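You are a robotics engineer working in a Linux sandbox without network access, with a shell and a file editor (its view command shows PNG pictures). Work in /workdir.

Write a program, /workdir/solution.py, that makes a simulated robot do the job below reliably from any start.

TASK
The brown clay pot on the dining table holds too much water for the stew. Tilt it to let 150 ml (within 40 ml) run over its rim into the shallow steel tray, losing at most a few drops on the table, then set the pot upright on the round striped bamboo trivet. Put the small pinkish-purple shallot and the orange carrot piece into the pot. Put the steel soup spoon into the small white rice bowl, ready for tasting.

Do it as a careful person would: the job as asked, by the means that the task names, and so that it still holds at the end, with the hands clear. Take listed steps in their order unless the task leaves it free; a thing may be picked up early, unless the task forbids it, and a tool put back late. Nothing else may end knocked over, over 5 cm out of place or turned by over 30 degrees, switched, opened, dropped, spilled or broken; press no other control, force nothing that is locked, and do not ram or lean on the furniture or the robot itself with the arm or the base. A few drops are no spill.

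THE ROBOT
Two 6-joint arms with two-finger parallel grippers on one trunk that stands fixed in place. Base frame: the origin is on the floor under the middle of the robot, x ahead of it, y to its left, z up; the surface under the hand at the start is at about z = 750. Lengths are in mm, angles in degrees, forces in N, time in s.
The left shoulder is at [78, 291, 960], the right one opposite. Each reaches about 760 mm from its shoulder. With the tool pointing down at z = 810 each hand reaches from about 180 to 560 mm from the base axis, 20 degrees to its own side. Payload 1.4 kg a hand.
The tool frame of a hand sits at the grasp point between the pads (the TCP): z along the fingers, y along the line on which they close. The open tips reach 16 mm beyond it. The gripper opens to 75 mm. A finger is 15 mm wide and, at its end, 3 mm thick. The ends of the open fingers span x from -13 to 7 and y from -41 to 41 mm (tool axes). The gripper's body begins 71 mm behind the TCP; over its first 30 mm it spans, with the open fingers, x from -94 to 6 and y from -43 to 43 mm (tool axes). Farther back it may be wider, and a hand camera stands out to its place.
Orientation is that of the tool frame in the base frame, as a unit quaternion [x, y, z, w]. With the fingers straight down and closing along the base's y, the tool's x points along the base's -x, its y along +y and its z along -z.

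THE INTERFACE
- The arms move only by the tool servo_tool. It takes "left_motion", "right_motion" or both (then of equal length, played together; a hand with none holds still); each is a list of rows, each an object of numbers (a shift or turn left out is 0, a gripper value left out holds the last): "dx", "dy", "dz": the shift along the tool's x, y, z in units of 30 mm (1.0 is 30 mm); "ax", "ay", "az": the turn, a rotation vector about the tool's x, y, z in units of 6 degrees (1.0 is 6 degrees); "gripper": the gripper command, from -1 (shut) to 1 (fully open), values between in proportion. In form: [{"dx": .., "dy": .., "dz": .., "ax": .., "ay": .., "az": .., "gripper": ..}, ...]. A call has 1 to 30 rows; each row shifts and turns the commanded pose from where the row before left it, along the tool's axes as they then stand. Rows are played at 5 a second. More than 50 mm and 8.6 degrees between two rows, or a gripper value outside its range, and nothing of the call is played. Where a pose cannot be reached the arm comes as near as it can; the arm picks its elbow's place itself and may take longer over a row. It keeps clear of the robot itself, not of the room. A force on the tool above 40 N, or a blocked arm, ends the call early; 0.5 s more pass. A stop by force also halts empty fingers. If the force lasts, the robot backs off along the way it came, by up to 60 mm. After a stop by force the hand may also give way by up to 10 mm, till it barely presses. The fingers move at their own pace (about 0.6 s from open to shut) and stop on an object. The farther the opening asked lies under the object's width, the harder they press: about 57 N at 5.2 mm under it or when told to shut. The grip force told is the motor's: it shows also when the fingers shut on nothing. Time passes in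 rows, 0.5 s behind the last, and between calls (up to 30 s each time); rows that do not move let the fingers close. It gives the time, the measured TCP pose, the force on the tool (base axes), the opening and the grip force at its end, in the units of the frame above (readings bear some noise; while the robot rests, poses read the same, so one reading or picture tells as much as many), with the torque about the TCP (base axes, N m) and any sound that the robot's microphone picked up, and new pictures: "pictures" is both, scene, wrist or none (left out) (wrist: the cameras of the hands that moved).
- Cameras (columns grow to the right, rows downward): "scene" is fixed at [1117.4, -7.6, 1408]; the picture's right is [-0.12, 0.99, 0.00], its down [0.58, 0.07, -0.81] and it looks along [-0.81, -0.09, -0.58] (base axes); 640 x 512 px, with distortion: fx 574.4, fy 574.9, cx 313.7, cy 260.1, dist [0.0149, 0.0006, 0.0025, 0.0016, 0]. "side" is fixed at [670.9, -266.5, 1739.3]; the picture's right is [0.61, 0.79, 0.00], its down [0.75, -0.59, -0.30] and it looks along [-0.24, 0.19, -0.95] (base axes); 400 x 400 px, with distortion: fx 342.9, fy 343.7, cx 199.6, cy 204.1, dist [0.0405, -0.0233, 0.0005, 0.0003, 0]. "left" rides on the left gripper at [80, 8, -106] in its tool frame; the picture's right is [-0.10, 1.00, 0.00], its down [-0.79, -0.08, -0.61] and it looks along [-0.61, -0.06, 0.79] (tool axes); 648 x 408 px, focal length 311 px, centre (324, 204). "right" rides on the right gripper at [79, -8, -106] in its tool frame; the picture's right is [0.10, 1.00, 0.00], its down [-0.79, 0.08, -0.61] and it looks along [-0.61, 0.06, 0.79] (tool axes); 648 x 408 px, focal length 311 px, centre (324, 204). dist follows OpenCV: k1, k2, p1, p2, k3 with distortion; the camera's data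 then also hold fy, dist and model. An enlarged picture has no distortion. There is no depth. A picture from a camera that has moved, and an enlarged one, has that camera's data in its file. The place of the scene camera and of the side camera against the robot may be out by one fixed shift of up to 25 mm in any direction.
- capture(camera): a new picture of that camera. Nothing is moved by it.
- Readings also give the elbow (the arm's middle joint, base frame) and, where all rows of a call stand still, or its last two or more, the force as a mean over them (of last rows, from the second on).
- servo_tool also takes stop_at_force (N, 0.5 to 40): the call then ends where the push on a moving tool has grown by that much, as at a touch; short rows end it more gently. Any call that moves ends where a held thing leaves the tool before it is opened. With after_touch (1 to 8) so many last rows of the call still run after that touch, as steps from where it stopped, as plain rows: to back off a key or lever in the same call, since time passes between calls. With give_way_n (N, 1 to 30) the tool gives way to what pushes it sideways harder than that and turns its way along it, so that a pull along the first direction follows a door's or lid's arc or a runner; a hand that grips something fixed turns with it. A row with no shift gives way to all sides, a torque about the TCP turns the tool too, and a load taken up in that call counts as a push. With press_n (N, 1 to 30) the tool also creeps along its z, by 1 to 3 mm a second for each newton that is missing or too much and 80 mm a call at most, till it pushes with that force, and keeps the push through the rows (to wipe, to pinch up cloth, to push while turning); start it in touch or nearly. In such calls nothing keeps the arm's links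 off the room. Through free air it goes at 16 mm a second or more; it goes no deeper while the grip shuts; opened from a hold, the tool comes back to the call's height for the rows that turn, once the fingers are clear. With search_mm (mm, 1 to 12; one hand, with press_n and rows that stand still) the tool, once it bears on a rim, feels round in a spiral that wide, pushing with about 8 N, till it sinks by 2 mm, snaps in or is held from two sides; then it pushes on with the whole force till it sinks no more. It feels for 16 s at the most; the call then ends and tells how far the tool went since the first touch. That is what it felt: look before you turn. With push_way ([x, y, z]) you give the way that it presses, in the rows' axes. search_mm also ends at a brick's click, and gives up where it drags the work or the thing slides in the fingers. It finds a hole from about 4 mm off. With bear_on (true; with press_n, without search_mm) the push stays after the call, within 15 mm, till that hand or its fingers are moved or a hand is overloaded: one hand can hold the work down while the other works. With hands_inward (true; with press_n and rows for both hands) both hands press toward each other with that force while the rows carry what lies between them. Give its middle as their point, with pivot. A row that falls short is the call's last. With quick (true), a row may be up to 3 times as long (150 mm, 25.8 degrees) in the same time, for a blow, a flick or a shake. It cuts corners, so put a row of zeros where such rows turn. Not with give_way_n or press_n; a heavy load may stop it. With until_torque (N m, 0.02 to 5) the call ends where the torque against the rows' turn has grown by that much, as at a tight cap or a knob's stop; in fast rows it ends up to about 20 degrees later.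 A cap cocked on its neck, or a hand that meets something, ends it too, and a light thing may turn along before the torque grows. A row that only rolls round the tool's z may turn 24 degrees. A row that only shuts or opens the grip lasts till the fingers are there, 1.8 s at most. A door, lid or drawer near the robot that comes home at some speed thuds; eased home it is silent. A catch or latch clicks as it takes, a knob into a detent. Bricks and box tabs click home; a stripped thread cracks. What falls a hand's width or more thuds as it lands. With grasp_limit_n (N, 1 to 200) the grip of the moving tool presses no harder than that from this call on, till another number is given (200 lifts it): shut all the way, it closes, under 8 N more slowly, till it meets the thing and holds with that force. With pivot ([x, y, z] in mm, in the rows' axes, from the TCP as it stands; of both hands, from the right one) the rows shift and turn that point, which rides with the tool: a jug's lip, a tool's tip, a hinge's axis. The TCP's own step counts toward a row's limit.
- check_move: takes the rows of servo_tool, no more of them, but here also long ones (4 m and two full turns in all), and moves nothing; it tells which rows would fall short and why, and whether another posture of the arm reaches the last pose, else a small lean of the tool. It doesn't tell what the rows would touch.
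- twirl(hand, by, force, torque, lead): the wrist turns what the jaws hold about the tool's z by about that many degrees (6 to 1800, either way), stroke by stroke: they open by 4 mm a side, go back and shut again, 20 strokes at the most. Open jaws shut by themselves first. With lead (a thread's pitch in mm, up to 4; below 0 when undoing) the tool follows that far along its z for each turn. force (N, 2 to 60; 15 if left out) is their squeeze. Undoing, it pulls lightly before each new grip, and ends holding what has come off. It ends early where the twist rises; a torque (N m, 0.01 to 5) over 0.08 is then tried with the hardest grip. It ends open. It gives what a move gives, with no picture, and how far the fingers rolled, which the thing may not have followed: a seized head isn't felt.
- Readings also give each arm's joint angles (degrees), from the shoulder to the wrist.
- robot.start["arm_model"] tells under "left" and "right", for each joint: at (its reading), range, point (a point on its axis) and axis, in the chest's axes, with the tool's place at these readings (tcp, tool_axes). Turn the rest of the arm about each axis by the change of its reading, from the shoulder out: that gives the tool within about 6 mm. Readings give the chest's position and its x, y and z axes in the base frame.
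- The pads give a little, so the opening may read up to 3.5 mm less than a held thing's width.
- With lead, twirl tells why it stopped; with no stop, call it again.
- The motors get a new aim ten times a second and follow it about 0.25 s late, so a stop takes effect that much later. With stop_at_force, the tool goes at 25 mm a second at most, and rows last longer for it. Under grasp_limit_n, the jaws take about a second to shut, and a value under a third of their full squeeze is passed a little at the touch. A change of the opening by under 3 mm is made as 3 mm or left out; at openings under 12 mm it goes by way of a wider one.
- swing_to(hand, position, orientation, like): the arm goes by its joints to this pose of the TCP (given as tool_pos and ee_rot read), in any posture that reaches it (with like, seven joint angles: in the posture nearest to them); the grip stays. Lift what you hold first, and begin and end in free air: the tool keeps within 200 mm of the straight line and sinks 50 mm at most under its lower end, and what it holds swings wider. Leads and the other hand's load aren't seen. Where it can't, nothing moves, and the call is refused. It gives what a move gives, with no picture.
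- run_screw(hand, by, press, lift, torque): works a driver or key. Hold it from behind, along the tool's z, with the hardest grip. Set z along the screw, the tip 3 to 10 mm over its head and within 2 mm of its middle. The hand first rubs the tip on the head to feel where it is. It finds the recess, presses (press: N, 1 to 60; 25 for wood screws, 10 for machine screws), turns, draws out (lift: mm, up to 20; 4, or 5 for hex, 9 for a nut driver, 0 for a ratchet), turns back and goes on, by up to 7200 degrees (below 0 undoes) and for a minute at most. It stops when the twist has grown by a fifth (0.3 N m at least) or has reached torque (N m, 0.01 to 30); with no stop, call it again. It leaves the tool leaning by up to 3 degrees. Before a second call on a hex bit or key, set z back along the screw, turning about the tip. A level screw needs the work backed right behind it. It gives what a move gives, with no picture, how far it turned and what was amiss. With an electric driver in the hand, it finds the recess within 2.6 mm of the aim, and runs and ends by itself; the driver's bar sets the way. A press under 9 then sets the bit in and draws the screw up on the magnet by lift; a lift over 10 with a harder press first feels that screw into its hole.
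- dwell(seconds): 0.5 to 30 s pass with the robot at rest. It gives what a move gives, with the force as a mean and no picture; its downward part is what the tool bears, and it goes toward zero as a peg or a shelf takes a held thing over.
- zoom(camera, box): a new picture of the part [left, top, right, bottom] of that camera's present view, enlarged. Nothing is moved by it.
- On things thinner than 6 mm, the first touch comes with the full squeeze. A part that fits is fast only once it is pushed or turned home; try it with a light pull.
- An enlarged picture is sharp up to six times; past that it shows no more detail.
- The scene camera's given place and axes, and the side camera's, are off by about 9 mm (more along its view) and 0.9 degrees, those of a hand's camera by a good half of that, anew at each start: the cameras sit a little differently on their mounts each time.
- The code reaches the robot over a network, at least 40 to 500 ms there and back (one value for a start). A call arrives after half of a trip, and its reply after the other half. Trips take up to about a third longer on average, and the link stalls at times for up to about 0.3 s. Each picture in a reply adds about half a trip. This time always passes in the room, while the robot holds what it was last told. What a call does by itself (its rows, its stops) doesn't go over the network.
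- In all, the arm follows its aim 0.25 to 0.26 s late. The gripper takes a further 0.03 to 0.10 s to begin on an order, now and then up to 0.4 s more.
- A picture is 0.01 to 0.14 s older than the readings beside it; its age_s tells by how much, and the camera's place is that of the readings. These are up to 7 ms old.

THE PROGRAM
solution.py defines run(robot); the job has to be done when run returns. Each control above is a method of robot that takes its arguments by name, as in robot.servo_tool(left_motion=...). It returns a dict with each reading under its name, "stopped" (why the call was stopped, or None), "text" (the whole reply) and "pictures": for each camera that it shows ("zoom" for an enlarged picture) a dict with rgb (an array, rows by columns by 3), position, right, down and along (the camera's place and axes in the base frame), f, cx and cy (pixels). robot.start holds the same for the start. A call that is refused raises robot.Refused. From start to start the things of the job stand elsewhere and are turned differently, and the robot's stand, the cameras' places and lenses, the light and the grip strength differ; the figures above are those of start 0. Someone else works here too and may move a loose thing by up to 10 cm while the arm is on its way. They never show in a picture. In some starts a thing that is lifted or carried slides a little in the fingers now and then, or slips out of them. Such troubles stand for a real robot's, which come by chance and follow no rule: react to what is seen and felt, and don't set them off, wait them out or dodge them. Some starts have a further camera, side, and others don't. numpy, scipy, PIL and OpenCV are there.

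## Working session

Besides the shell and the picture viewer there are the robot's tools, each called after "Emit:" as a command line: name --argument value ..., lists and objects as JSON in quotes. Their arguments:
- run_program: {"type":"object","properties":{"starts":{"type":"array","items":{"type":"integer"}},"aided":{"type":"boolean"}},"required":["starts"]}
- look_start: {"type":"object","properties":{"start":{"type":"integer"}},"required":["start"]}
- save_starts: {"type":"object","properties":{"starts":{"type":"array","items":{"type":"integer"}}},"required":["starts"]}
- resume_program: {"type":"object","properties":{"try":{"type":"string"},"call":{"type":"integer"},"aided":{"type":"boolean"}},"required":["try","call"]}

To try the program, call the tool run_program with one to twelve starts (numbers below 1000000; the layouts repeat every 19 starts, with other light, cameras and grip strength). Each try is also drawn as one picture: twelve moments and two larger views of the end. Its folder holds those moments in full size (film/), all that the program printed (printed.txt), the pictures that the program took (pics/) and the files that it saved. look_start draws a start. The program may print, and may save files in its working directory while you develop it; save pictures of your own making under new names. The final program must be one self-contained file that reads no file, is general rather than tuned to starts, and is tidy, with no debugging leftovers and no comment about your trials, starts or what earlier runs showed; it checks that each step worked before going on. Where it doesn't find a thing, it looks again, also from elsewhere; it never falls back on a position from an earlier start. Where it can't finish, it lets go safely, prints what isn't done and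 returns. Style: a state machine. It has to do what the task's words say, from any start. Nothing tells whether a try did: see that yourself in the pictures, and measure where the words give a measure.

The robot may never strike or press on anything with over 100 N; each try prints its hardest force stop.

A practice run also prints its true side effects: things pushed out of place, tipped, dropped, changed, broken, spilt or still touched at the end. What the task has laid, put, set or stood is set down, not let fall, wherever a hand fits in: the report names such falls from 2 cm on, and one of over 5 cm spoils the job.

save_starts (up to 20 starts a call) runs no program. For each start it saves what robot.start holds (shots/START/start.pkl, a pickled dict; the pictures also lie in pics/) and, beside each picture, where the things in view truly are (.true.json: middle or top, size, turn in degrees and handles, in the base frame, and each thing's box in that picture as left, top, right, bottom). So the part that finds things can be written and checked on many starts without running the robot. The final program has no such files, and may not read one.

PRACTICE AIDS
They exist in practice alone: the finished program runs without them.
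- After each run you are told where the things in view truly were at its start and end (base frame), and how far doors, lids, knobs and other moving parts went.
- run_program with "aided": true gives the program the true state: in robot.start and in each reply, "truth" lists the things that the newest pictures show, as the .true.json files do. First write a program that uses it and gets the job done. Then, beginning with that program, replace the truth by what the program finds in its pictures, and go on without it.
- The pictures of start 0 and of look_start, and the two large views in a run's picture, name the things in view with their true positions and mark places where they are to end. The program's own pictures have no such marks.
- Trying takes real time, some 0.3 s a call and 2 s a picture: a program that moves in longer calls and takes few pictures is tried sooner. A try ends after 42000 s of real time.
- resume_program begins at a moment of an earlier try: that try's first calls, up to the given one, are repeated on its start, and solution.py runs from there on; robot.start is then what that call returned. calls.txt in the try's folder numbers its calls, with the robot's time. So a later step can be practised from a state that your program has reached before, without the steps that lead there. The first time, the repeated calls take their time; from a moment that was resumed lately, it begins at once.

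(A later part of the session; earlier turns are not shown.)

```bash
cd /workdir/dev; cat src/40_arm.py src/50_plans.py
```

```text
# ----------------------------------------------------------------------------
# Moving a soft arm, and knowing where its hand truly is.
# ----------------------------------------------------------------------------

FULL_OPENING, CALL_ROWS = 75.0, 30
FRICTION = np.array([0.2, 0.65, 0.45, 0.3, 0.33, 0.35])      # degrees by which a joint trails
NOMINAL_JOINTS = np.array([0.0, 28.0, 113.0, 39.0, 90.0, 0.0])
PARKED_JOINTS = np.array([-50.0, 0.0, 100.0, 70.0, 90.0, 0.0])
NO_LOAD = (0.0, np.zeros(3))

# The error of the readings: an offset of each joint, then a shift of the tool.
ERROR_SPREAD = np.array([0.5, 0.5, 0.4, 2.8, 2.0, 2.0, 1.0, 1.0, 1.5])
ERROR_WANDER = np.array([0.0, 0.1, 0.1, 0.5, 0.5, 0.3, 0.0, 0.0, 1.5])


class Trouble(Exception):
    """A step did not work out."""


def steps_for(poses, pace, turn_pace):
    """How many eased rows a way takes at no more than these mm and degrees a row."""
    lengths = np.array([apart(a, b) for a, b in zip(poses, poses[1:])]) * (len(poses) - 1)
    return max(2, int(np.ceil(1.5 * (lengths / [pace, turn_pace]).max())))


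class Arm:
    def __init__(self, robot, side):
        self.robot, self.side = robot, side
        self.take_in(robot.start)
        self.aim = self.read
        self.trim = np.zeros(6)
        self.load = NO_LOAD
        self.error, self.doubt = np.zeros(9), np.diag(ERROR_SPREAD ** 2)
        picture = robot.start["pictures"][side]
        self.eye = mount_error(picture, self.read, self.width) @ inverse(self.read) @ View(picture).frame

    def take_in(self, reply):
        self.read = shift(reply[self.side + "_tool_pos"])
        self.read[:3, :3] = Rotation.from_quat(reply[self.side + "_ee_rot"]).as_matrix()
        self.joints = joints_for(self.side, self.read)
        self.width, self.posture = reply[self.side + "_width"], reply[self.side + "_joint angles"]

    def drift(self, error):
        nominal = place(tool_at(self.side, [NOMINAL_JOINTS, NOMINAL_JOINTS + error[:6]]))
        return shift(error[6:] + nominal[0] - nominal[1])

    def hand_with(self, error):
        return self.drift(error) @ tool_at(self.side, self.joints + error[:6])

    @property
    def hand(self):
        return self.hand_with(self.error)

    def readings_for(self, poses):
        return joints_for(self.side, inverse(self.drift(self.error)) @ poses) - self.error[:6]

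    def leeway(self, poses):
        return leeway(self.side, self.readings_for(poses))

    def effort(self, poses):
        return np.abs(self.readings_for(poses) - self.joints).max(-1)

    def unsettle(self, amount):
        self.doubt = self.doubt + amount * np.diag(ERROR_WANDER ** 2)

    def align(self, pose, normal, height, vague=1.2):
        """Learns from a thing's true normal and its height (to vague mm); pose is where it seems to be.

        Returns the thing's pose as it seems afterwards.
        """
        relative = inverse(self.hand) @ pose

        def misfit(error):
            seen = self.hand_with(error) @ relative
            return np.r_[np.degrees(seen[:2, 2] - normal[:2]), seen[2, 3] - height]

        now = misfit(self.error)
        slopes = np.column_stack([(misfit(self.error + nudge) - now) * 100 for nudge in np.eye(9) / 100])
        expected = np.linalg.inv(slopes @ self.doubt @ slopes.T + np.diag([0.35, 0.35, vague]) ** 2)
        note('align', self.side, now, round(now @ expected @ now, 1))  #DEV
        if now @ expected @ now < 40:
            gain = self.doubt @ slopes.T @ expected
            self.error = self.error - gain @ now
            self.doubt = self.doubt - gain @ slopes @ self.doubt
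        else:
            self.unsettle(3.0)
        return self.hand @ relative

    def view(self):
        """A new picture from the hand's camera, with the fingers blanked."""
        view, hand = View(self.robot.capture(camera=self.side)["pictures"][self.side]), self.hand
        view.frame = hand @ self.eye
        for body in (*on_both_fingers(FINGER_HULL, self.width), PALM_HULL):
            view.hide(carry(hand, body))
        return view

    def play(self, rows, **options):
        for first in range(0, len(rows), CALL_ROWS):
            reply = self.robot.servo_tool(**{self.side + "_motion": rows[first:first + CALL_ROWS]}, **options)
            self.take_in(reply)
            if reply["stopped"]:
                self.rebase()
                raise Trouble(f"the {self.side} arm was stopped: {reply['stopped']}")

    def rebase(self):
        """After a move that fell short, commands the arm to stay where it is."""
        joints = np.clip(self.joints - sag(self.side, self.joints, *self.load), JOINT_LOW, JOINT_HIGH)
        self.aim, self.trim = tool_at(self.side, joints), np.zeros(6)
        orientation = Rotation.from_matrix(self.aim[:3, :3]).as_quat()
        with contextlib.suppress(self.robot.Refused):
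            self.take_in(self.robot.swing_to(hand=self.side, position=place(self.aim).tolist(),
                                             orientation=orientation.tolist(), like=list(self.posture)))

    def follow(self, poses, loads=None, opening=None, touching=False):
        """Takes the hand through poses, a row each, leading by what friction and load cost."""
        wanted = self.readings_for(np.asarray(poses))
        loads = loads or [self.load] * len(wanted)
        sags = sag(self.side, wanted, *map(np.array, zip(*loads)))
        lead = joints_for(self.side, self.aim) - self.joints + sag(self.side, self.joints, *self.load)
        steps, leads = np.diff(wanted, axis=0, prepend=[self.joints]), []
        for step in steps:
            lead = np.clip(lead + 3 * step, self.trim - FRICTION, self.trim + FRICTION)
            leads.append(lead)
        rows = []
        for aim in tool_at(self.side, wanted - sags + leads):
            distance, angle = apart(self.aim, aim)
            parts = int(max(distance / 49, angle / 8.4)) + 1
            for part in blend(self.aim, aim, np.arange(1, parts + 1) / parts):
                change, self.aim = inverse(self.aim) @ part, part
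                rows.append(dict(zip(("dx", "dy", "dz", "ax", "ay", "az"),
                                     np.r_[place(change) / 30, turn_of(change) / 6].tolist())))
        if opening is not None:
            rows[0]["gripper"] = 2 * opening / FULL_OPENING - 1
        self.load = loads[-1]
        self.unsettle(min(np.abs(steps.sum(0)).max() / 40, 1.5) + 0.05)
        self.play(rows)
        short = wanted[-1] - self.joints
        note('moved', self.side, len(rows), 'short', short, 'miss', place(poses[-1]) - place(self.hand), 'q', self.joints.round())  #DEV
        if np.any(np.greater(apart(poses[-1], self.hand), (35, 9) if touching else (22, 4.5))):
            self.rebase()
            raise Trouble(f"the {self.side} hand did not get where it was sent")
        if not touching:
            self.trim = np.clip(self.trim + np.clip(0.6 * short, -0.6, 0.6), -2.5, 2.5)

    def line(self, goal, pace=25.0, **options):
        start = self.hand
        self.follow(blend(start, goal, eased(steps_for([start, goal], pace, 6.0))), **options)

    def approach(self, goal, pace=25.0):
        """Comes onto the line of the goal's fingers early, and goes on along it."""
        start = self.hand
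        in_line = goal @ shift([0, 0, (inverse(goal) @ start)[2, 3]])
        share = eased(steps_for([start, goal], pace, 6.0) + int(apart(start, in_line)[0] / 5))
        self.follow(blend(in_line, goal, share) @ inverse(in_line) @ blend(start, in_line, np.minimum(3.5 * share, 1)))

    def travel(self, goal, **options):
        """Goes to a pose by way of the joints, in an arch that clears the things on the table."""
        if self.leeway(goal) < 0:
            raise Trouble(f"the {self.side} hand cannot reach that far")
        start = self.hand
        first, last = joints_for(self.side, np.array([start, goal]))
        arch = np.clip(880 - min(start[2, 3], goal[2, 3]), 0, apart(start, goal)[0] / 4)

        def way(share):
            poses = tool_at(self.side, first + share[:, None] * (last - first))
            poses[:, 2, 3] = start[2, 3] + share * (goal - start)[2, 3] + arch * np.sin(np.pi * share)
            return poses

        self.follow(way(eased(steps_for(way(np.linspace(0, 1, 9)), 48.0, 8.0))), **options)

    def lower(self, depth):
        """Sinks by that many mm, or till the hand or its load touches something."""
        step = dict(zip(("dx", "dy", "dz"), (-self.aim[2, :3] * depth / CALL_ROWS / 30).tolist()))
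        self.take_in(self.robot.servo_tool(**{self.side + "_motion": [step] * CALL_ROWS}, stop_at_force=12))
        self.rebase()

    def park(self):
        goal = tool_at(self.side, PARKED_JOINTS)
        if apart(self.hand, goal)[0] > 60:
            self.travel(goal)

    def grip(self, *openings, force=None):
        options = {} if force is None else {"grasp_limit_n": force}
        self.play([{"gripper": 2 * opening / FULL_OPENING - 1} for opening in openings], **options)


class FixedCamera:
    """A camera in the room. Its given place is corrected from what it sees."""

    def __init__(self, robot, name):
        self.robot, self.name = robot, name
        self.given = View(robot.start["pictures"][name])
        self.correction = np.eye(4)
        self.levelled = False

    def corrected(self, picture):
        view = View(picture)
        view.frame = self.correction @ view.frame
        return view

    def view(self):
        return self.corrected(self.robot.capture(camera=self.name)["pictures"][self.name])

    def close_up(self, point, radius):
        """An enlarged picture around a point; None if the point is out of view."""
        point = carry(inverse(self.correction), point)
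        middle, size = self.given.pixel(point), np.array(self.given.lab.shape[1::-1])
        if not (np.all(middle > 0) and np.all(middle < size)):
            return None
        half = radius * self.given.focal[0] / np.linalg.norm(point - place(self.given.frame))
        box = np.r_[np.maximum(middle - half, 0), np.minimum(middle + half, size)].astype(int).tolist()
        return self.corrected(self.robot.zoom(camera=self.name, box=box)["pictures"]["zoom"])

    def move(self, change):
        self.correction = change @ self.correction

    def level_by(self, seen, known):
        """Learns from a thing that stands upright at a known place."""
        self.move(shift(known) @ swing(seen[:3, 2], UP) @ shift(-place(seen)))
        self.levelled = True
# ----------------------------------------------------------------------------
# Choosing grips and ways. Each plan rates many candidates and takes the best.
# ----------------------------------------------------------------------------

YAWS, LEANS = np.arange(0, 360, 10.0), (-16, -8, 0, 8, 15, 22, 30)
STAND_OFF = 85.0            # how far behind a grip the hand stops to look
CARRY_HEIGHT = 33.0         # of the pot's foot over the table
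TRAY_FLOOR, POUR_GAP = TABLE + 2.0, 4.0
RIM_GRIP_DEPTH, RIM_OPENING = 17.0, 34.0

# Bodies are rows of x, y, z and radius.
HAND_BODY = np.array([[80, 0, -106, 30], [45, 0, -125, 25], [-10, 35, -75, 18], [-10, -35, -75, 18],
                      [-78, 35, -75, 18], [-78, -35, -75, 18], [-44, 0, -170, 45]], float)
POT_BODY = np.c_[np.vstack([ring(AROUND, POT_OUTSIDE - POT_FOOT, POT_FOOT - POT_HEIGHT),
                            ring(AROUND, POT_OUTSIDE - POT_FOOT, -POT_FOOT),
                            patch((-98, 98), (-20, 0, 20)) - 14 * UP]), np.full(2 * len(AROUND) + 6, POT_FOOT)]
BOWL_INSIDE = np.array([[0, -50], [32, -50], [42, -44], [52, -33], [61, -18], [70, 0], [74, 0]], float)


def finger_body(width):
    line = np.linspace(0, 1, 4)[:, None]
    edges = [a + line * (b - a) for a, b in (FINGER_FRONT[:2], FINGER_FRONT[1:], FINGER_BACK)]
    points = np.vstack(on_both_fingers(np.vstack(edges), width))
    return np.c_[points, np.ones(len(points))]


def without(things, *kinds):
    return {kind: pose for kind, pose in things.items() if kind not in kinds}


def beside(kind, local):
    """How far points, in a thing's frame, are from its footprint."""
    def box(half):
        return np.linalg.norm(np.maximum(np.abs(local[..., :2]) - half, 0), axis=-1)

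    out = np.hypot(local[..., 0], local[..., 1])
    if kind is POT:
        return np.minimum(out - POT_OUTSIDE, np.maximum(box((HANDLE_FAR, HANDLE_HALF)), local[..., 2] + HANDLE_DROP))
    return box(TRAY_HALF[:2]) if kind is TRAY else box((68, 18)) if kind is SPOON else out - kind.radius


def clearance(poses, body, things):
    """How far a body stays from the robot's shelf and from things, taken as solid."""
    points = spread_out(poses, body)
    gaps = [off_shelf(points)]
    for kind, pose in things.items():
        local = carry(inverse(pose), points)
        gaps.append(np.hypot(np.maximum(beside(kind, local), 0), np.maximum(local[..., 2], 0)))
    return (np.min(gaps, 0) - body[:, 3]).min(-1)


def room_in_bowl(poses, body, bowl):
    local = carry(inverse(bowl), spread_out(poses, body))
    out = np.hypot(local[..., 0], local[..., 1])
    over = 0.7 * (local[..., 2] - np.interp(out, *BOWL_INSIDE.T))
    return (np.maximum(over, out - BOWL_INSIDE[-1, 0]) - body[:, 3]).min(-1)


def merit(margin, ample):
    """Near 0 for an ample margin, -1 for none, and far lower for a negative one."""
    share = np.asarray(margin) / ample
    return -np.maximum(1 - share, 0) ** 2 - 10.0 * (share < 0) + 0.02 * np.minimum(share, 2)


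FEASIBLE = -5.0


def backed(grip):
    return grip @ shift([0, 0, -STAND_OFF])


def reach_merit(arm, grips):
    return merit(np.minimum(arm.leeway(grips), arm.leeway(backed(grips))) - 2, 14)


def rim_grip(hand, lean):
    """The tool's pose in the pot's frame when it pinches the rim at +x."""
    leaning = pointing_down(90.0 * hand, lean)
    crossings = []
    for edge in (FINGER_FRONT[:2], FINGER_BACK):
        a, b = edge * [1, 0, 1]
        low, high = a @ leaning[2, :3], b @ leaning[2, :3]
        crossings.append(a + (b - a) * (RIM_GRIP_DEPTH - low) / (high - low))
    return shift([POT_RIM - 0.7, 0, 0]) @ leaning @ shift(-np.mean(crossings, 0))


def pouring(tray, direction, lip, tilt):
    """The pot's pose when it tilts toward a direction, with its foot just over the tray's floor."""
    gap = np.maximum(POUR_GAP, CARRY_HEIGHT - 2 - 95 * np.tan(np.radians(tilt)))
    over = shift([*tray[:2, 3], TRAY_FLOOR + POT_FOOT]) @ spin("z", direction)
    corner = np.array([POT_OUTSIDE - POT_FOOT, 0, POT_FOOT - POT_HEIGHT])
    return over @ shift(np.multiply.outer(gap, UP) - [12, 0, 0]) @ spin("y", tilt) @ shift(-corner) @ spin("z", -lip)


def pour_merits(arm, grip, lip, things):
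    """How well each direction suits. Spray flies sideways, so the tray's length should lie across it."""
    tray, others = things[TRAY], without(things, TRAY)
    pots = np.array([pouring(tray, YAWS, lip, tilt) for tilt in (0.0, 15.0, 28.0, 42.0)])
    hands, along = pots @ grip, np.cos(np.radians(YAWS - yaw_of(tray))) ** 2
    return (merit(arm.leeway(hands).min(0) - 4, 16) + merit(clearance(hands, HAND_BODY, things).min(0), 25)
            + merit(clearance(pots, POT_BODY, others).min(0), 15) - 0.8 * along)


def standing(spot, base):
    return shift([spot[0], spot[1], base + POT_HEIGHT]) @ spin("z", YAWS)


def on_trivet(trivet):
    """The pot's poses on the trivet: on its middle, unless that lies too near the robot's shelf."""
    ahead = np.clip(SHELF_FRONT + POT_OUTSIDE + 7 - trivet[0, 3], 0, 20)
    return standing(place(trivet) + [ahead, 0, 0], TABLE + TRIVET_HEIGHT)


def stand_merits(arm, pots, grip, things):
    """How well the pot can be set down in each of these poses, and the hand be drawn back."""
    hands = pots @ grip
    free = np.min([arm.leeway(pose) for pose in (hands, raised(hands, CARRY_HEIGHT), backed(hands))], 0)
    room = np.minimum(clearance(pots, POT_BODY, things), clearance(raised(pots, CARRY_HEIGHT), POT_BODY, things))
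    return merit(free - 5, 12) + merit(room + 3, 25) + merit(clearance(hands, HAND_BODY, things), 20)


def plan_pot_grip(arms, things, to_pour):
    """The arm, the rim grip in the pot's frame and the lip that suit what is still to do."""
    pot, others, plans = things[POT], without(things, POT), []
    trivet = on_trivet(things[TRIVET])
    for arm, hand, lean in itertools.product(arms, (-1, 1), (20.0, 25.0, 30.0, 35.0)):
        pinch = rim_grip(hand, lean)
        pour = pour_merits(arm, pinch, 180.0, others).max() if to_pour else 0.0
        if pour < FEASIBLE:
            continue
        for angle in np.r_[60:121:15, 240:301:15]:
            grip = spin("z", angle) @ pinch
            take = (reach_merit(arm, pot @ grip) + merit(clearance(pot @ grip, HAND_BODY, others), 20)
                    + max(merit(arm.leeway(raised(pot @ grip, CARRY_HEIGHT)) - 2, 14), -2.0))
            if take > FEASIBLE:
                stand = max(stand_merits(arm, trivet, grip, without(others, TRIVET)).max(), -1.5)
                wish = -0.015 * (lean - 20) - 0.005 * abs(wrap(angle - 90, 180))
                plans.append((take + pour + stand + wish, arm, grip, angle + 180.0))
    if not plans:
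        raise Trouble("no hand can reach the pot and do the pouring")
    note('pot plan', max(p[0] for p in plans))  #DEV
    return max(plans, key=lambda plan: plan[0])[1:]


def plan_carry(arm, start, goal, grip, things):
    """A level way for the pot, bowed and turned as reach and the other things demand."""
    side = np.cross(UP, unit(place(goal) - place(start)))
    turned = wrap(yaw_of(goal) - yaw_of(start))

    def way(share, bow, angle):
        rise = np.minimum(4 * share, 1) if goal[2, 3] > start[2, 3] else share
        straight = place(start) + np.c_[share, share, rise] * (place(goal) - place(start))
        leaning = turn(np.outer(1 - share, turn_of(inverse(upright(start)) @ start)))
        return (shift(straight + np.outer(4 * share * (1 - share), bow * side))
                @ spin("z", yaw_of(start) + share * angle) @ leaning)

    def worth(choice):
        pots = way(np.linspace(0, 1, 21), *choice)
        hands = pots @ grip
        jump = np.abs(np.diff(arm.readings_for(hands), axis=0)).max()
        return (merit(arm.leeway(hands).min() - 2, 10) + merit(clearance(pots[2:-2], POT_BODY, things).min(), 25)
                + merit(clearance(hands, HAND_BODY, things).min(), 20) + merit(90 - jump, 60)
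                - 0.002 * abs(choice[0]) - 0.001 * abs(choice[1]))

    best = max(itertools.product(np.arange(-120, 121, 20), (turned, turned - np.copysign(360, turned))), key=worth)
    note('carry', best, worth(best))  #DEV
    if worth(best) < FEASIBLE:
        raise Trouble("there is no free way for the pot")
    count = steps_for(way(np.linspace(0, 1, 9), *best), 36.0, 7.5) + 3
    return way(eased(count) if count <= CALL_ROWS else np.r_[0.6 * eased(CALL_ROWS), 0.6 + 0.4 * eased(20)], *best)


def free_spots(near):
    """Places on the middle of the table, with a merit for lying near a place known to be free."""
    spots = np.vstack([near * [1, 1, 0], patch(np.arange(330, 531, 40), np.arange(-80, 81, 40))])
    return spots, -0.001 * np.linalg.norm((spots - near)[:, :2], axis=1)


def plan_pot_rest(arm, taker, grip, things, near):
    """Where to stand the pot on the table so that the taker can pick it up."""
    plans = []
    for spot, wish in zip(*free_spots(near)):
        pots = standing(spot, TABLE)
        grips = [spin("z", angle) @ rim_grip(hand, 25.0) for angle in (90, 270) for hand in (-1, 1)]
        merits = (stand_merits(arm, pots, grip, things) + wish
                  + np.max([reach_merit(taker, pots @ other) for other in grips], 0))
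        plans.append((merits.max(), pots[np.argmax(merits)]))
    worth, pose = max(plans, key=lambda plan: plan[0])
    if worth < FEASIBLE:
        raise Trouble("there is no free place for the pot")
    return pose


def downward(point, pad, yaws=YAWS, leans=LEANS, sways=(0,)):
    """Hand poses, for each yaw, lean and sway, that put a point of the hand on a point in the room."""
    yaws, leans, sways = np.transpose(list(itertools.product(yaws, leans, sways)))
    return shift(point) @ pointing_down(yaws, leans, sways) @ shift(-np.asarray(pad, float)), leans, sways


def plan_vantage(arm, spot, distance, things):
    """The merit, the arm and the pose for a steep look at a spot."""
    poses, leans, _ = downward(spot, (15 - distance / 6, 0, distance))
    merits = (merit(arm.leeway(poses) - 2, 14) + merit(clearance(poses, HAND_BODY, things), 20)
              - 0.01 * np.abs(leans + 6) - 0.002 * arm.effort(poses))
    return merits.max(), arm, poses[np.argmax(merits)]


def food_opening(food):
    return food.width + 19.0


FOOD_PAD = (-3, 0, 9)       # where the middle of a piece of food lies between the pads


def plan_food_grip(arm, food, items, things):
    """The best grip on a piece of food across its length, and its merit."""
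    item, fingers = items[food], finger_body(food_opening(food))
    turns = YAWS if food.length < 1.3 * food.width else np.array([-10, 0, 10, 170, 180, 190])
    grips, leans, sways = downward(place(item), FOOD_PAD, yaw_of(item) + turns, sways=(-10, -5, 0, 5, 10))
    way_in = np.min([room_in_bowl(grips @ shift([0, 0, -back]), fingers, things[BOWL]) for back in (20, 35, 50)], 0)
    merits = (reach_merit(arm, grips) + merit(clearance(grips, HAND_BODY, things), 20)
              + merit(way_in - 1, 14) + merit(room_in_bowl(grips, fingers, things[BOWL]) + 10, 14)
              + merit(clearance(grips, fingers, without(things, BOWL)) + 8, 14)
              - 0.003 * np.abs(leans - 8) - 0.008 * np.abs(sways) - 0.001 * arm.effort(backed(grips)))
    if len(turns) < len(YAWS):
        merits -= 0.02 * np.abs(wrap(heading(grips[:, :2, 1]) + 90 - yaw_of(item), 180))
    for other, pose in without(items, food).items():
        local = carry(inverse(pose), spread_out(grips, fingers))
        local[..., 0] = np.maximum(np.abs(local[..., 0]) - (other.length - other.width) / 2, 0)
        merits += merit(np.linalg.norm(local, axis=-1).min(-1) - other.width / 2 + 6, 20)
    return grips[np.argmax(merits)], merits.max()


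def plan_food_drop(arm, food, items, things):
    """The grip's pose just over the pot's floor, away from the food that lies there, and its merit."""
    pot = things[POT]
    away = sum((place(pot) - place(pose) for pose in without(items, food).values() if span(pose, pot) < POT_RIM),
               0.01 * (place(things[BOWL]) - place(pot)))
    point = place(pot) + ring(heading(away), 22.0, POT_FLOOR + food.width / 2 + 8)
    grips, leans, sways = downward(point, FOOD_PAD, sways=(-12, 0, 12))
    local = carry(inverse(pot), spread_out(grips, finger_body(food_opening(food))))
    room = np.maximum(POT_INSIDE - np.hypot(local[..., 0], local[..., 1]), local[..., 2]).min(-1)
    merits = (reach_merit(arm, grips) + merit(clearance(grips, HAND_BODY, things), 20) + merit(room, 18)
              - 0.004 * np.abs(leans - 8) - 0.008 * np.abs(sways) - 0.002 * arm.effort(backed(grips)))
    return grips[np.argmax(merits)], merits.max()


SPOON_OPENING = 34.0
SPOON_GRIPS = downward((-6, 0, -5), (-2, 0, 10.5), (0, 180), sways=(-8, 0, 8))[0]


def spoon_take_merits(arm, spoons, grip, things):
    hands = spoons @ grip
    return (reach_merit(arm, hands) + merit(clearance(hands, HAND_BODY, things), 20)
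            + merit(clearance(hands, finger_body(SPOON_OPENING), without(things, POT)) + 6, 12)
            - 0.006 * abs(np.degrees(np.arcsin(grip[2, 0])) + 10) - 1.5 * abs(grip[2, 1]))


def spoon_in_bowl(bowl, yaws):
    """The spoon's poses with its scoop on the bowl's floor and its handle on the rim."""
    scoop = shift([8, 0, BOWL_INSIDE[0, 1] + 8]) @ spin("y", 29.0) @ shift([-44, 0, SPOON.height])
    return shift(place(bowl)) @ spin("z", yaws) @ scoop


def plan_spoon_lay(arm, grip, things):
    """The best pose in the bowl for the held spoon, and its merit."""
    spoons = spoon_in_bowl(things[BOWL], YAWS)
    hands = spoons @ grip
    merits = (reach_merit(arm, hands) + merit(clearance(hands, HAND_BODY, things), 20)
              + merit(room_in_bowl(hands, finger_body(SPOON_OPENING), things[BOWL]), 10)
              - 0.002 * arm.effort(hands))
    return spoons[np.argmax(merits)], merits.max()


def plan_spoon_grip(arms, things):
    """The arm and the grip, in the spoon's frame; best is one that also reaches the bowl."""
    others, plans = without(things, SPOON), []
    for arm, grip in itertools.product(arms, SPOON_GRIPS):
        take = spoon_take_merits(arm, things[SPOON], grip, others)
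        if take > FEASIBLE:
            plans.append((take + max(plan_spoon_lay(arm, grip, others)[1], -1.6), arm, grip))
    if not plans:
        raise Trouble("no hand can reach the spoon")
    return max(plans, key=lambda plan: plan[0])[1:]


def plan_spoon_rest(arm, taker, grip, things, near):
    """Where to lay the spoon on the table so that the taker can pick it up."""
    body, plans = np.array([[-55, 0, -5, 14], [0, 0, -5, 14], [44, 0, -5, 24]], float), []
    for spot, wish in zip(*free_spots(near)):
        spoons = shift(spot + UP * (TABLE + SPOON.height)) @ spin("z", YAWS)
        merits = (spoon_take_merits(arm, spoons, grip, things) + merit(clearance(spoons, body, things), 40) + wish
                  + np.max([spoon_take_merits(taker, spoons, other, things) for other in SPOON_GRIPS[1::3]], 0))
        plans.append((merits.max(), spoons[np.argmax(merits)]))
    worth, pose = max(plans, key=lambda plan: plan[0])
    if worth < FEASIBLE:
        raise Trouble("there is no free place for the spoon")
    return pose
```

```bash
cd /workdir/dev; sed -n 1,380p src/60_job.py
```

```text
# ----------------------------------------------------------------------------
# The job, as a state machine. Each state returns the next one.
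# ----------------------------------------------------------------------------

WANTED_ML, LEAST_ML = 150.0, 120.0
POT_WEIGHT, WATER_WEIGHT = 4.6, 0.00981     # N, and N a ml
FOOD_GRIP, SPOON_GRIP, FULL_GRIP = 12.0, 30.0, 200.0
WIDTHS = {POT: (1.3, 14), SPOON: (4, 17), SHALLOT: (15, 38), CARROT: (15, 33)}      # of a good grip
TABLE_MIDDLE, TABLE_HALF = np.array([420.0, 0.0, TABLE]), (270, 470)
ATTEMPTS = 7

POUR = "pour 150 ml into the tray"
STAND = "stand the pot on the trivet"
ADD_SHALLOT = "put the shallot into the pot"
ADD_CARROT = "put the carrot piece into the pot"
LAY_SPOON = "put the spoon into the rice bowl"
FOODS = {ADD_SHALLOT: SHALLOT, ADD_CARROT: CARROT}


def losses(before, after):
    """By how many ml the water has sunk, for each camera that saw it both times."""
    return [before[name] - after[name] for name in before if before[name] and after.get(name)]


class Job:
    def __init__(self, robot):
        self.robot = robot
        self.arms = [Arm(robot, side) for side in ("right", "left")]
        self.cameras = [FixedCamera(robot, name) for name in ("scene", "side") if name in robot.start["pictures"]]
        self.todo = [POUR, STAND, ADD_SHALLOT, ADD_CARROT, LAY_SPOON]
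        self.things, self.items = {}, {}        # last known poses of the dishes and of the food
        self.arm = self.arms[0]                 # the arm at work
        self.held, self.hold = None, None       # what it holds, and its pose in the tool frame
        self.full, self.poured = None, 0.0      # ml in the pot at first, and ml let out
        self.first_marks, self.marks = {}, {}   # ml that each camera saw: at first, and before a pour
        self.meant = 0.0                        # ml that the last pour should have let out
        self.lip = self.direction = None        # of the pour: in the pot's frame and in the room
        self.cleared = TABLE_MIDDLE             # the place from which the pot was taken
        self.spoon_yaw = None                   # the way in which the spoon is laid into the bowl
        self.passes = 0                         # how often the pot was set down on the way

    def run(self):
        state, failures = self.survey, Counter()
        while state is not None:
            note('STATE', state.__name__)  #DEV
            try:
                state = state()
            except (Trouble, self.robot.Refused) as trouble:
                print(f"Trouble: {trouble}.")
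                note('TROUBLE', trouble)  #DEV
                step = tuple(self.todo[:1])
                failures[step] += 1
                if failures[step] < ATTEMPTS:
                    state = self.recover
                else:
                    state = {ATTEMPTS: self.give_up, ATTEMPTS + 1: self.put_down_here}.get(failures[step])
        print("Not done: " + "; ".join(self.todo) + "." if self.todo else "The job is done.")

    def next_step(self):
        if not self.todo:
            return self.review
        if not {POT, TRAY, TRIVET, BOWL} <= {*self.things, self.held}:
            return self.survey
        take, bring = {POUR: (self.take_pot, self.carry_to_tray),
                       STAND: (self.take_pot, self.stand_pot),
                       ADD_SHALLOT: (self.spot_food, self.drop_food),
                       ADD_CARROT: (self.spot_food, self.drop_food),
                       LAY_SPOON: (self.take_spoon, self.lay_spoon)}[self.todo[0]]
        return take if self.held is None else bring

    def finish_step(self):
        self.todo.pop(0)
        return self.next_step()

    # Handling ----------------------------------------------------------------

    def other_arm(self):
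        return next(arm for arm in self.arms if arm is not self.arm)

    def use(self, arm):
        self.arm = arm
        self.other_arm().park()

    def hover(self, goal_at, look, **options):
        """Stops short of a goal and looks, until the goal stays put; returns the goal and the last view."""
        goal = goal_at()
        for _ in range(4):
            self.arm.travel(backed(goal), **options)
            view = look()
            aimed, goal = goal, goal_at()
            if view is not None and np.all(np.less(apart(aimed, goal), (22, 15))):
                return goal, view
        raise Trouble("the hand's camera does not show the thing where it should be")

    def descend(self, goal):
        start, near = self.arm.hand, goal @ shift([0, 0, -22])
        self.arm.approach(near)
        if apart(self.arm.hand, near)[0] > 9:
            self.arm.line(start)
            raise Trouble("something is in the hand's way")
        self.arm.line(goal, pace=7.0, touching=True)

    def close_on(self, thing, force, *stages):
        self.arm.grip(*stages, 0, force=force)
        note('closed', self.arm.width)  #DEV
        if not WIDTHS[thing][0] < self.arm.width < WIDTHS[thing][1]:
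            raise Trouble(f"the fingers have missed the {thing.name}")
        self.held = thing

    def check_grip(self):
        if self.arm.width < WIDTHS[self.held][0]:
            name, self.held, self.arm.load = self.held.name, None, NO_LOAD
            raise Trouble(f"the {name} has slipped out of the fingers")

    def let_go(self, opening):
        self.arm.grip(opening)
        self.held, self.arm.load = None, NO_LOAD
        self.arm.unsettle(3.0)
        self.arm.line(backed(self.arm.hand))

    # Looking -----------------------------------------------------------------

    def top_of(self, kind, pose):
        """The height of a thing's top, by what it stands on."""
        for base, lift in ((TRIVET, TRIVET_HEIGHT), (TRAY, TRAY_FLOOR - TABLE)):
            if kind is POT and base in self.things and span(pose, self.things[base]) < 70:
                return TABLE + lift + kind.height
        return TABLE + kind.height

    def flat(self, kind, pose):
        return raised(upright(pose), self.top_of(kind, pose) - pose[2, 3])

    def blank_pot(self, view):
        pot = self.arm.hand @ self.hold if self.held is POT else self.things.get(POT)
        if pot is not None:
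            view.hide(carry(pot, np.vstack([ring(AROUND, POT_OUTSIDE + 3, z) for z in (2, -POT_HEIGHT)])))
        return view

    def seen_by(self, camera, kind):
        """Where a fixed camera shows a thing, and the enlarged view of it; None if it does not."""
        height, tilt = (4.0, 0.5) if camera.levelled else (15.0, 1.5)
        spread = [10, 10, height, tilt, tilt, 4 if kind.period else 0]
        clear = self.blank_pot if self.held is POT else lambda view: view
        for rough, score in likely_poses(clear(camera.view()), kind, TABLE_MIDDLE + UP * kind.height, TABLE_HALF):
            zoom = camera.close_up(place(rough), kind.radius + 25) if score > 0.3 else None
            if zoom is not None:
                pose, support = kind.outline.fit([clear(zoom)], rough, spread, 12, least=0.55)
                note('zoomed', camera.name, kind.name, place(pose), yaw_of(pose), score, support)  #DEV
                if support > (0.62 if kind is TRIVET else 0.74):
                    return pose @ spin("z", handle_turn(zoom, pose)[0] if kind is POT else 0.0), zoom
        return None

    def glance(self, kind):
        """Renews a thing's place from the fixed cameras; tells whether one showed it."""
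        for camera in self.cameras:
            found = self.seen_by(camera, kind)
            if found:
                self.things[kind] = self.flat(kind, found[0])
                return True
        return False

    def make_way(self):
        self.other_arm().park()
        if self.held is None:
            self.arm.park()

    def visit(self, spot, distance=160.0):
        """Takes a hand to where it looks down on a spot; tells whether one can."""
        arms = self.arms if self.held is None else [self.arm]
        worth, arm, pose = max((plan_vantage(arm, spot, distance, self.things) for arm in arms),
                               key=lambda plan: plan[0])
        if worth < FEASIBLE or self.held is POT:
            return False
        self.use(arm)
        arm.travel(pose, opening=FULL_OPENING if self.held is None else None)
        return True

    def vantages(self, near):
        """Visits spots all over the table, those near a point first."""
        spots = patch((300, 430, 560), (-300, -100, 100, 300)) + UP * TABLE
        return filter(self.visit, sorted(spots, key=lambda spot: np.linalg.norm((spot - near)[:2])))

    def find(self, kind):
        """Finds a thing; the hands make way or go searching if need be."""
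        if self.glance(kind):
            return
        self.make_way()
        if self.glance(kind):
            return
        for spot in self.vantages(place(self.things[kind]) if kind in self.things else TABLE_MIDDLE):
            if self.look_at(kind, shift(spot), 170):
                return
        raise Trouble(f"the {kind.name} is not to be seen")

    def look_at(self, kind, near, half=120):
        """Renews a thing's place from the hand's camera; returns the view if it showed it."""
        view, middle = self.arm.view(), np.r_[near[:2, 3], self.top_of(kind, near)]
        spread = [12, 12, 3, 0.3, 0.3, 4] if kind is SPOON else [15, 15, 15, 4, 4, 4 if kind.period else 0]
        pose, support, score = best_match(view, kind, middle, (half, half), spread, 16)
        note('look', kind.name, pose if pose is None else place(pose), support, score)  #DEV
        if support < 0.62 or score < 0.2:
            return None
        if kind is POT:
            turned, clearness = handle_turn(view, pose)
            as_before = yaw_of(self.things[POT]) - yaw_of(pose) if POT in self.things else turned
            pose = pose @ spin("z", as_before if clearness < 0.3 or abs(wrap(turned - as_before, 180)) < 15 else turned)
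        if kind is not SPOON:
            pose = self.arm.align(pose, UP, self.top_of(kind, pose))
        self.things[kind] = self.flat(kind, pose)
        view.frame = self.things[kind] @ inverse(pose) @ self.arm.hand @ self.arm.eye
        return view

    def sight(self, kind):
        """The hand's view of a thing. If it does not show it, the thing is found anew."""
        view = self.look_at(kind, self.things[kind])
        if view is None:
            arm = self.arm
            self.find(kind)
            self.use(arm)
        return view

    def confirm(self, kind):
        """Renews the place of a thing that the pot partly hides; tells whether it was seen."""
        known = self.things[kind]
        zooms = (camera.close_up(place(known), kind.radius + 40) for camera in self.cameras if camera.levelled)
        for view in filter(None, zooms):
            pose, support = kind.outline.fit([self.blank_pot(view)], known,
                                             [8, 8, 1, 0.3, 0.3, 2 if kind.period else 0], 14, least=0.3)
            note('confirm', kind.name, place(pose) - place(known), support)  #DEV
            if support > 0.5:
                self.things[kind] = self.flat(kind, pose)
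                return True
        return self.glance(kind)

    def pot_from_room(self, pot, spread, reach):
        """The first good fit of the pot's rim by a fixed camera: its name, its view and the pose."""
        for camera in self.cameras:
            zoom = camera.close_up(place(pot), POT.radius + reach) if camera.levelled else None
            if zoom is not None:
                seen, support = POT.outline.fit([zoom], pot, spread, reach)
                note('room', camera.name, place(seen) - place(pot), tilt_of(seen), support)  #DEV
                if support > 0.5:
                    return camera.name, zoom, seen
        return None

    def survey(self):
        self.make_way()
        known = None
        for camera in self.cameras:
            found = None if camera.levelled else self.seen_by(camera, POT)
            if found:
                pot, zoom = found
                self.first_marks.setdefault(camera.name, water_seen(zoom, pot))
                known = place(self.flat(POT, pot)) if known is None else known
                camera.level_by(pot, known)
        for kind in (TRAY, TRIVET, BOWL, POT):
            if kind is not self.held:
                self.find(kind)
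        self.glance(SPOON)
        return self.next_step()

    # The pot -----------------------------------------------------------------

    def take_pot(self):
        self.find(POT)
        planned = self.things[POT]
        arm, grip, self.lip = plan_pot_grip(self.arms, self.things, POUR in self.todo)
        self.use(arm)
        _, view = self.hover(lambda: self.things[POT] @ grip, lambda: self.sight(POT), opening=RIM_OPENING)
        pot = self.things[POT]
        if span(pot, planned) > 45 or abs(wrap(yaw_of(pot) - yaw_of(planned))) > 12:
            raise Trouble("the pot is not where it was")
        found = self.pot_from_room(pot, [20, 20, 1.5, 0.3, 0.3, 0], 35)
        self.tie(found[2] if found else planned, pot)
        if self.full is None:
            self.first_marks["hand"] = water_seen(view, pot)
            self.full = self.first_marks.get("scene") or self.first_marks["hand"]
            note('water', self.first_marks)  #DEV
        if self.full is None:
            raise Trouble("the water's level is not to be seen")
        if arm.leeway(pot @ grip) < 6:
            raise Trouble("the pot's rim is out of reach on this side")

        arm.approach(pot @ grip, pace=15.0)
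        pot, support = POT.outline.fit([arm.view()], pot, [5, 5, 4, 1.5, 1.5, 0], 12)
        note('at rim', place(pot) - place(self.things[POT]), support)  #DEV
        if support < 0.3:
            raise Trouble("the pot is not between the fingers")
        if apart(arm.hand, pot @ grip)[0] > 7:
            arm.line(upright(pot) @ grip, pace=5.0)
        self.hold = inverse(arm.hand) @ pot
        self.close_on(POT, FULL_GRIP, 26, 18)
        self.cleared = place(self.things.pop(POT))
        return self.lift_pot

    def tie(self, seen, known):
        """From now on the fixed cameras agree with the hand on where things are."""
        offset = slide(seen, known)
        for camera in self.cameras:
            camera.move(offset)
        self.things.update({kind: offset @ pose for kind, pose in without(self.things, POT).items()})

    def pot_load(self, pot, water):
        weight = POT_WEIGHT + WATER_WEIGHT * water
        middle = POT_WEIGHT * -0.62 * POT_HEIGHT * UP + WATER_WEIGHT * water * water_middle(water, pot[2, :3])
        return weight, carry(self.hold, middle / weight)

    def move_pot(self, pots, borne=1.0, waters=None, touching=False):
        """Takes the held pot through poses; borne is the share of its weight that the hand bears."""
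        waters = np.full(len(pots), self.full - self.poured) if waters is None else waters
        loads = [(share * weight, point) for share, (weight, point)
                 in zip(np.broadcast_to(borne, len(pots)), map(self.pot_load, pots, waters))]
        self.arm.follow(pots @ inverse(self.hold), loads, touching=touching)
        self.check_grip()

    def watch_pot(self):
        """Measures how the pot sits in the fingers and in the room; returns the ml that each camera sees."""
        arm, marks = self.arm, {}
        view = arm.view()
        pot, support = POT.outline.fit([view], arm.hand @ self.hold, [6, 6, 6, 4, 4, 4], 14)
        note('hold', place(inverse(arm.hand) @ pot), turn_of(inverse(arm.hand @ self.hold) @ pot), support, arm.width)  #DEV
        if support > 0.25:
            self.hold = inverse(arm.hand) @ pot
        found = self.pot_from_room(arm.hand @ self.hold, [5, 5, 4, 2, 2, 2], 14)
        if found:
            name, zoom, seen = found
            arm.align(arm.hand @ self.hold, seen[:3, 2], seen[2, 3], vague=8.0)
            marks[name] = water_seen(zoom, seen, seen[2, :3])
        view.frame, pot = arm.hand @ arm.eye, arm.hand @ self.hold
        marks["hand"] = water_seen(view, pot, pot[2, :3])
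        note('watch', carry(pot, [0, 0, -30]), tilt_of(pot), {k: v and round(v) for k, v in marks.items()}, TRUTH.get('clay pot', {}).get('centre'))  #DEV
        return marks

    def lift_pot(self):
        """Takes up the weight, leaning a little against the way the pot will droop, and levels it."""
        start, grip = self.arm.hand @ self.hold, place(inverse(self.hold))
        self.arm.unsettle(6.0)
        goal = raised(upright(start), 20) @ shift(grip) @ turn(-2.5 * np.cross(UP, ring(self.lip))) @ shift(-grip)
        self.move_pot(blend(start, goal, np.r_[np.zeros(3), eased(8)]), np.r_[eased(7), np.ones(4)], touching=True)
        self.watch_pot()
        pot = self.arm.hand @ self.hold
        inward = np.outer((0, 10, 20, 30), unit((shoulder(self.arm.side) - place(pot)) * [1, 1, 0]))
        goals = shift(inward) @ raised(upright(pot), TABLE + CARRY_HEIGHT + POT_HEIGHT + 6 - pot[2, 3])
        goal = goals[np.argmax(np.minimum(self.arm.leeway(goals @ inverse(self.hold)), 10))]
        self.move_pot(blend(pot, goal, eased(6)))
        return self.next_step()

    def carry_pot(self, goal):
        self.move_pot(plan_carry(self.arm, self.arm.hand @ self.hold, goal, inverse(self.hold), self.things))
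        self.marks = self.watch_pot()

    def carry_over(self, kind, goal_at):
        """Carries the pot to a goal over a thing that is seen to be there; returns the goal, or None."""
        self.glance(kind)
        start, looked_twice = upright(self.arm.hand @ self.hold), False
        for _ in range(4):
            expected, goal = self.things[kind], goal_at()
            if goal is None:
                return None
            self.carry_pot(goal)
            if self.confirm(kind) or looked_twice:
                if span(expected, self.things[kind]) < 18:
                    return slide(expected, self.things[kind]) @ goal
            else:
                self.carry_pot(start)
                self.find(kind)
                looked_twice = True
        raise Trouble(f"the {kind.name} does not stay in its place")

    def carry_to_tray(self):
        def goal_at():
            tray, grip = self.things[TRAY], inverse(self.hold)
            merits = (pour_merits(self.arm, grip, self.lip, self.things)
                      - 0.002 * self.arm.effort(pouring(tray, YAWS, self.lip, 0.0) @ grip))
            self.direction = YAWS[np.argmax(merits)]
            note('direction', self.direction, wrap(self.direction - yaw_of(tray), 180), merits.max())  #DEV
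            return pouring(tray, self.direction, self.lip, 0.0) if merits.max() > FEASIBLE else None

        return self.pass_pot if self.carry_over(TRAY, goal_at) is None else self.pour
```

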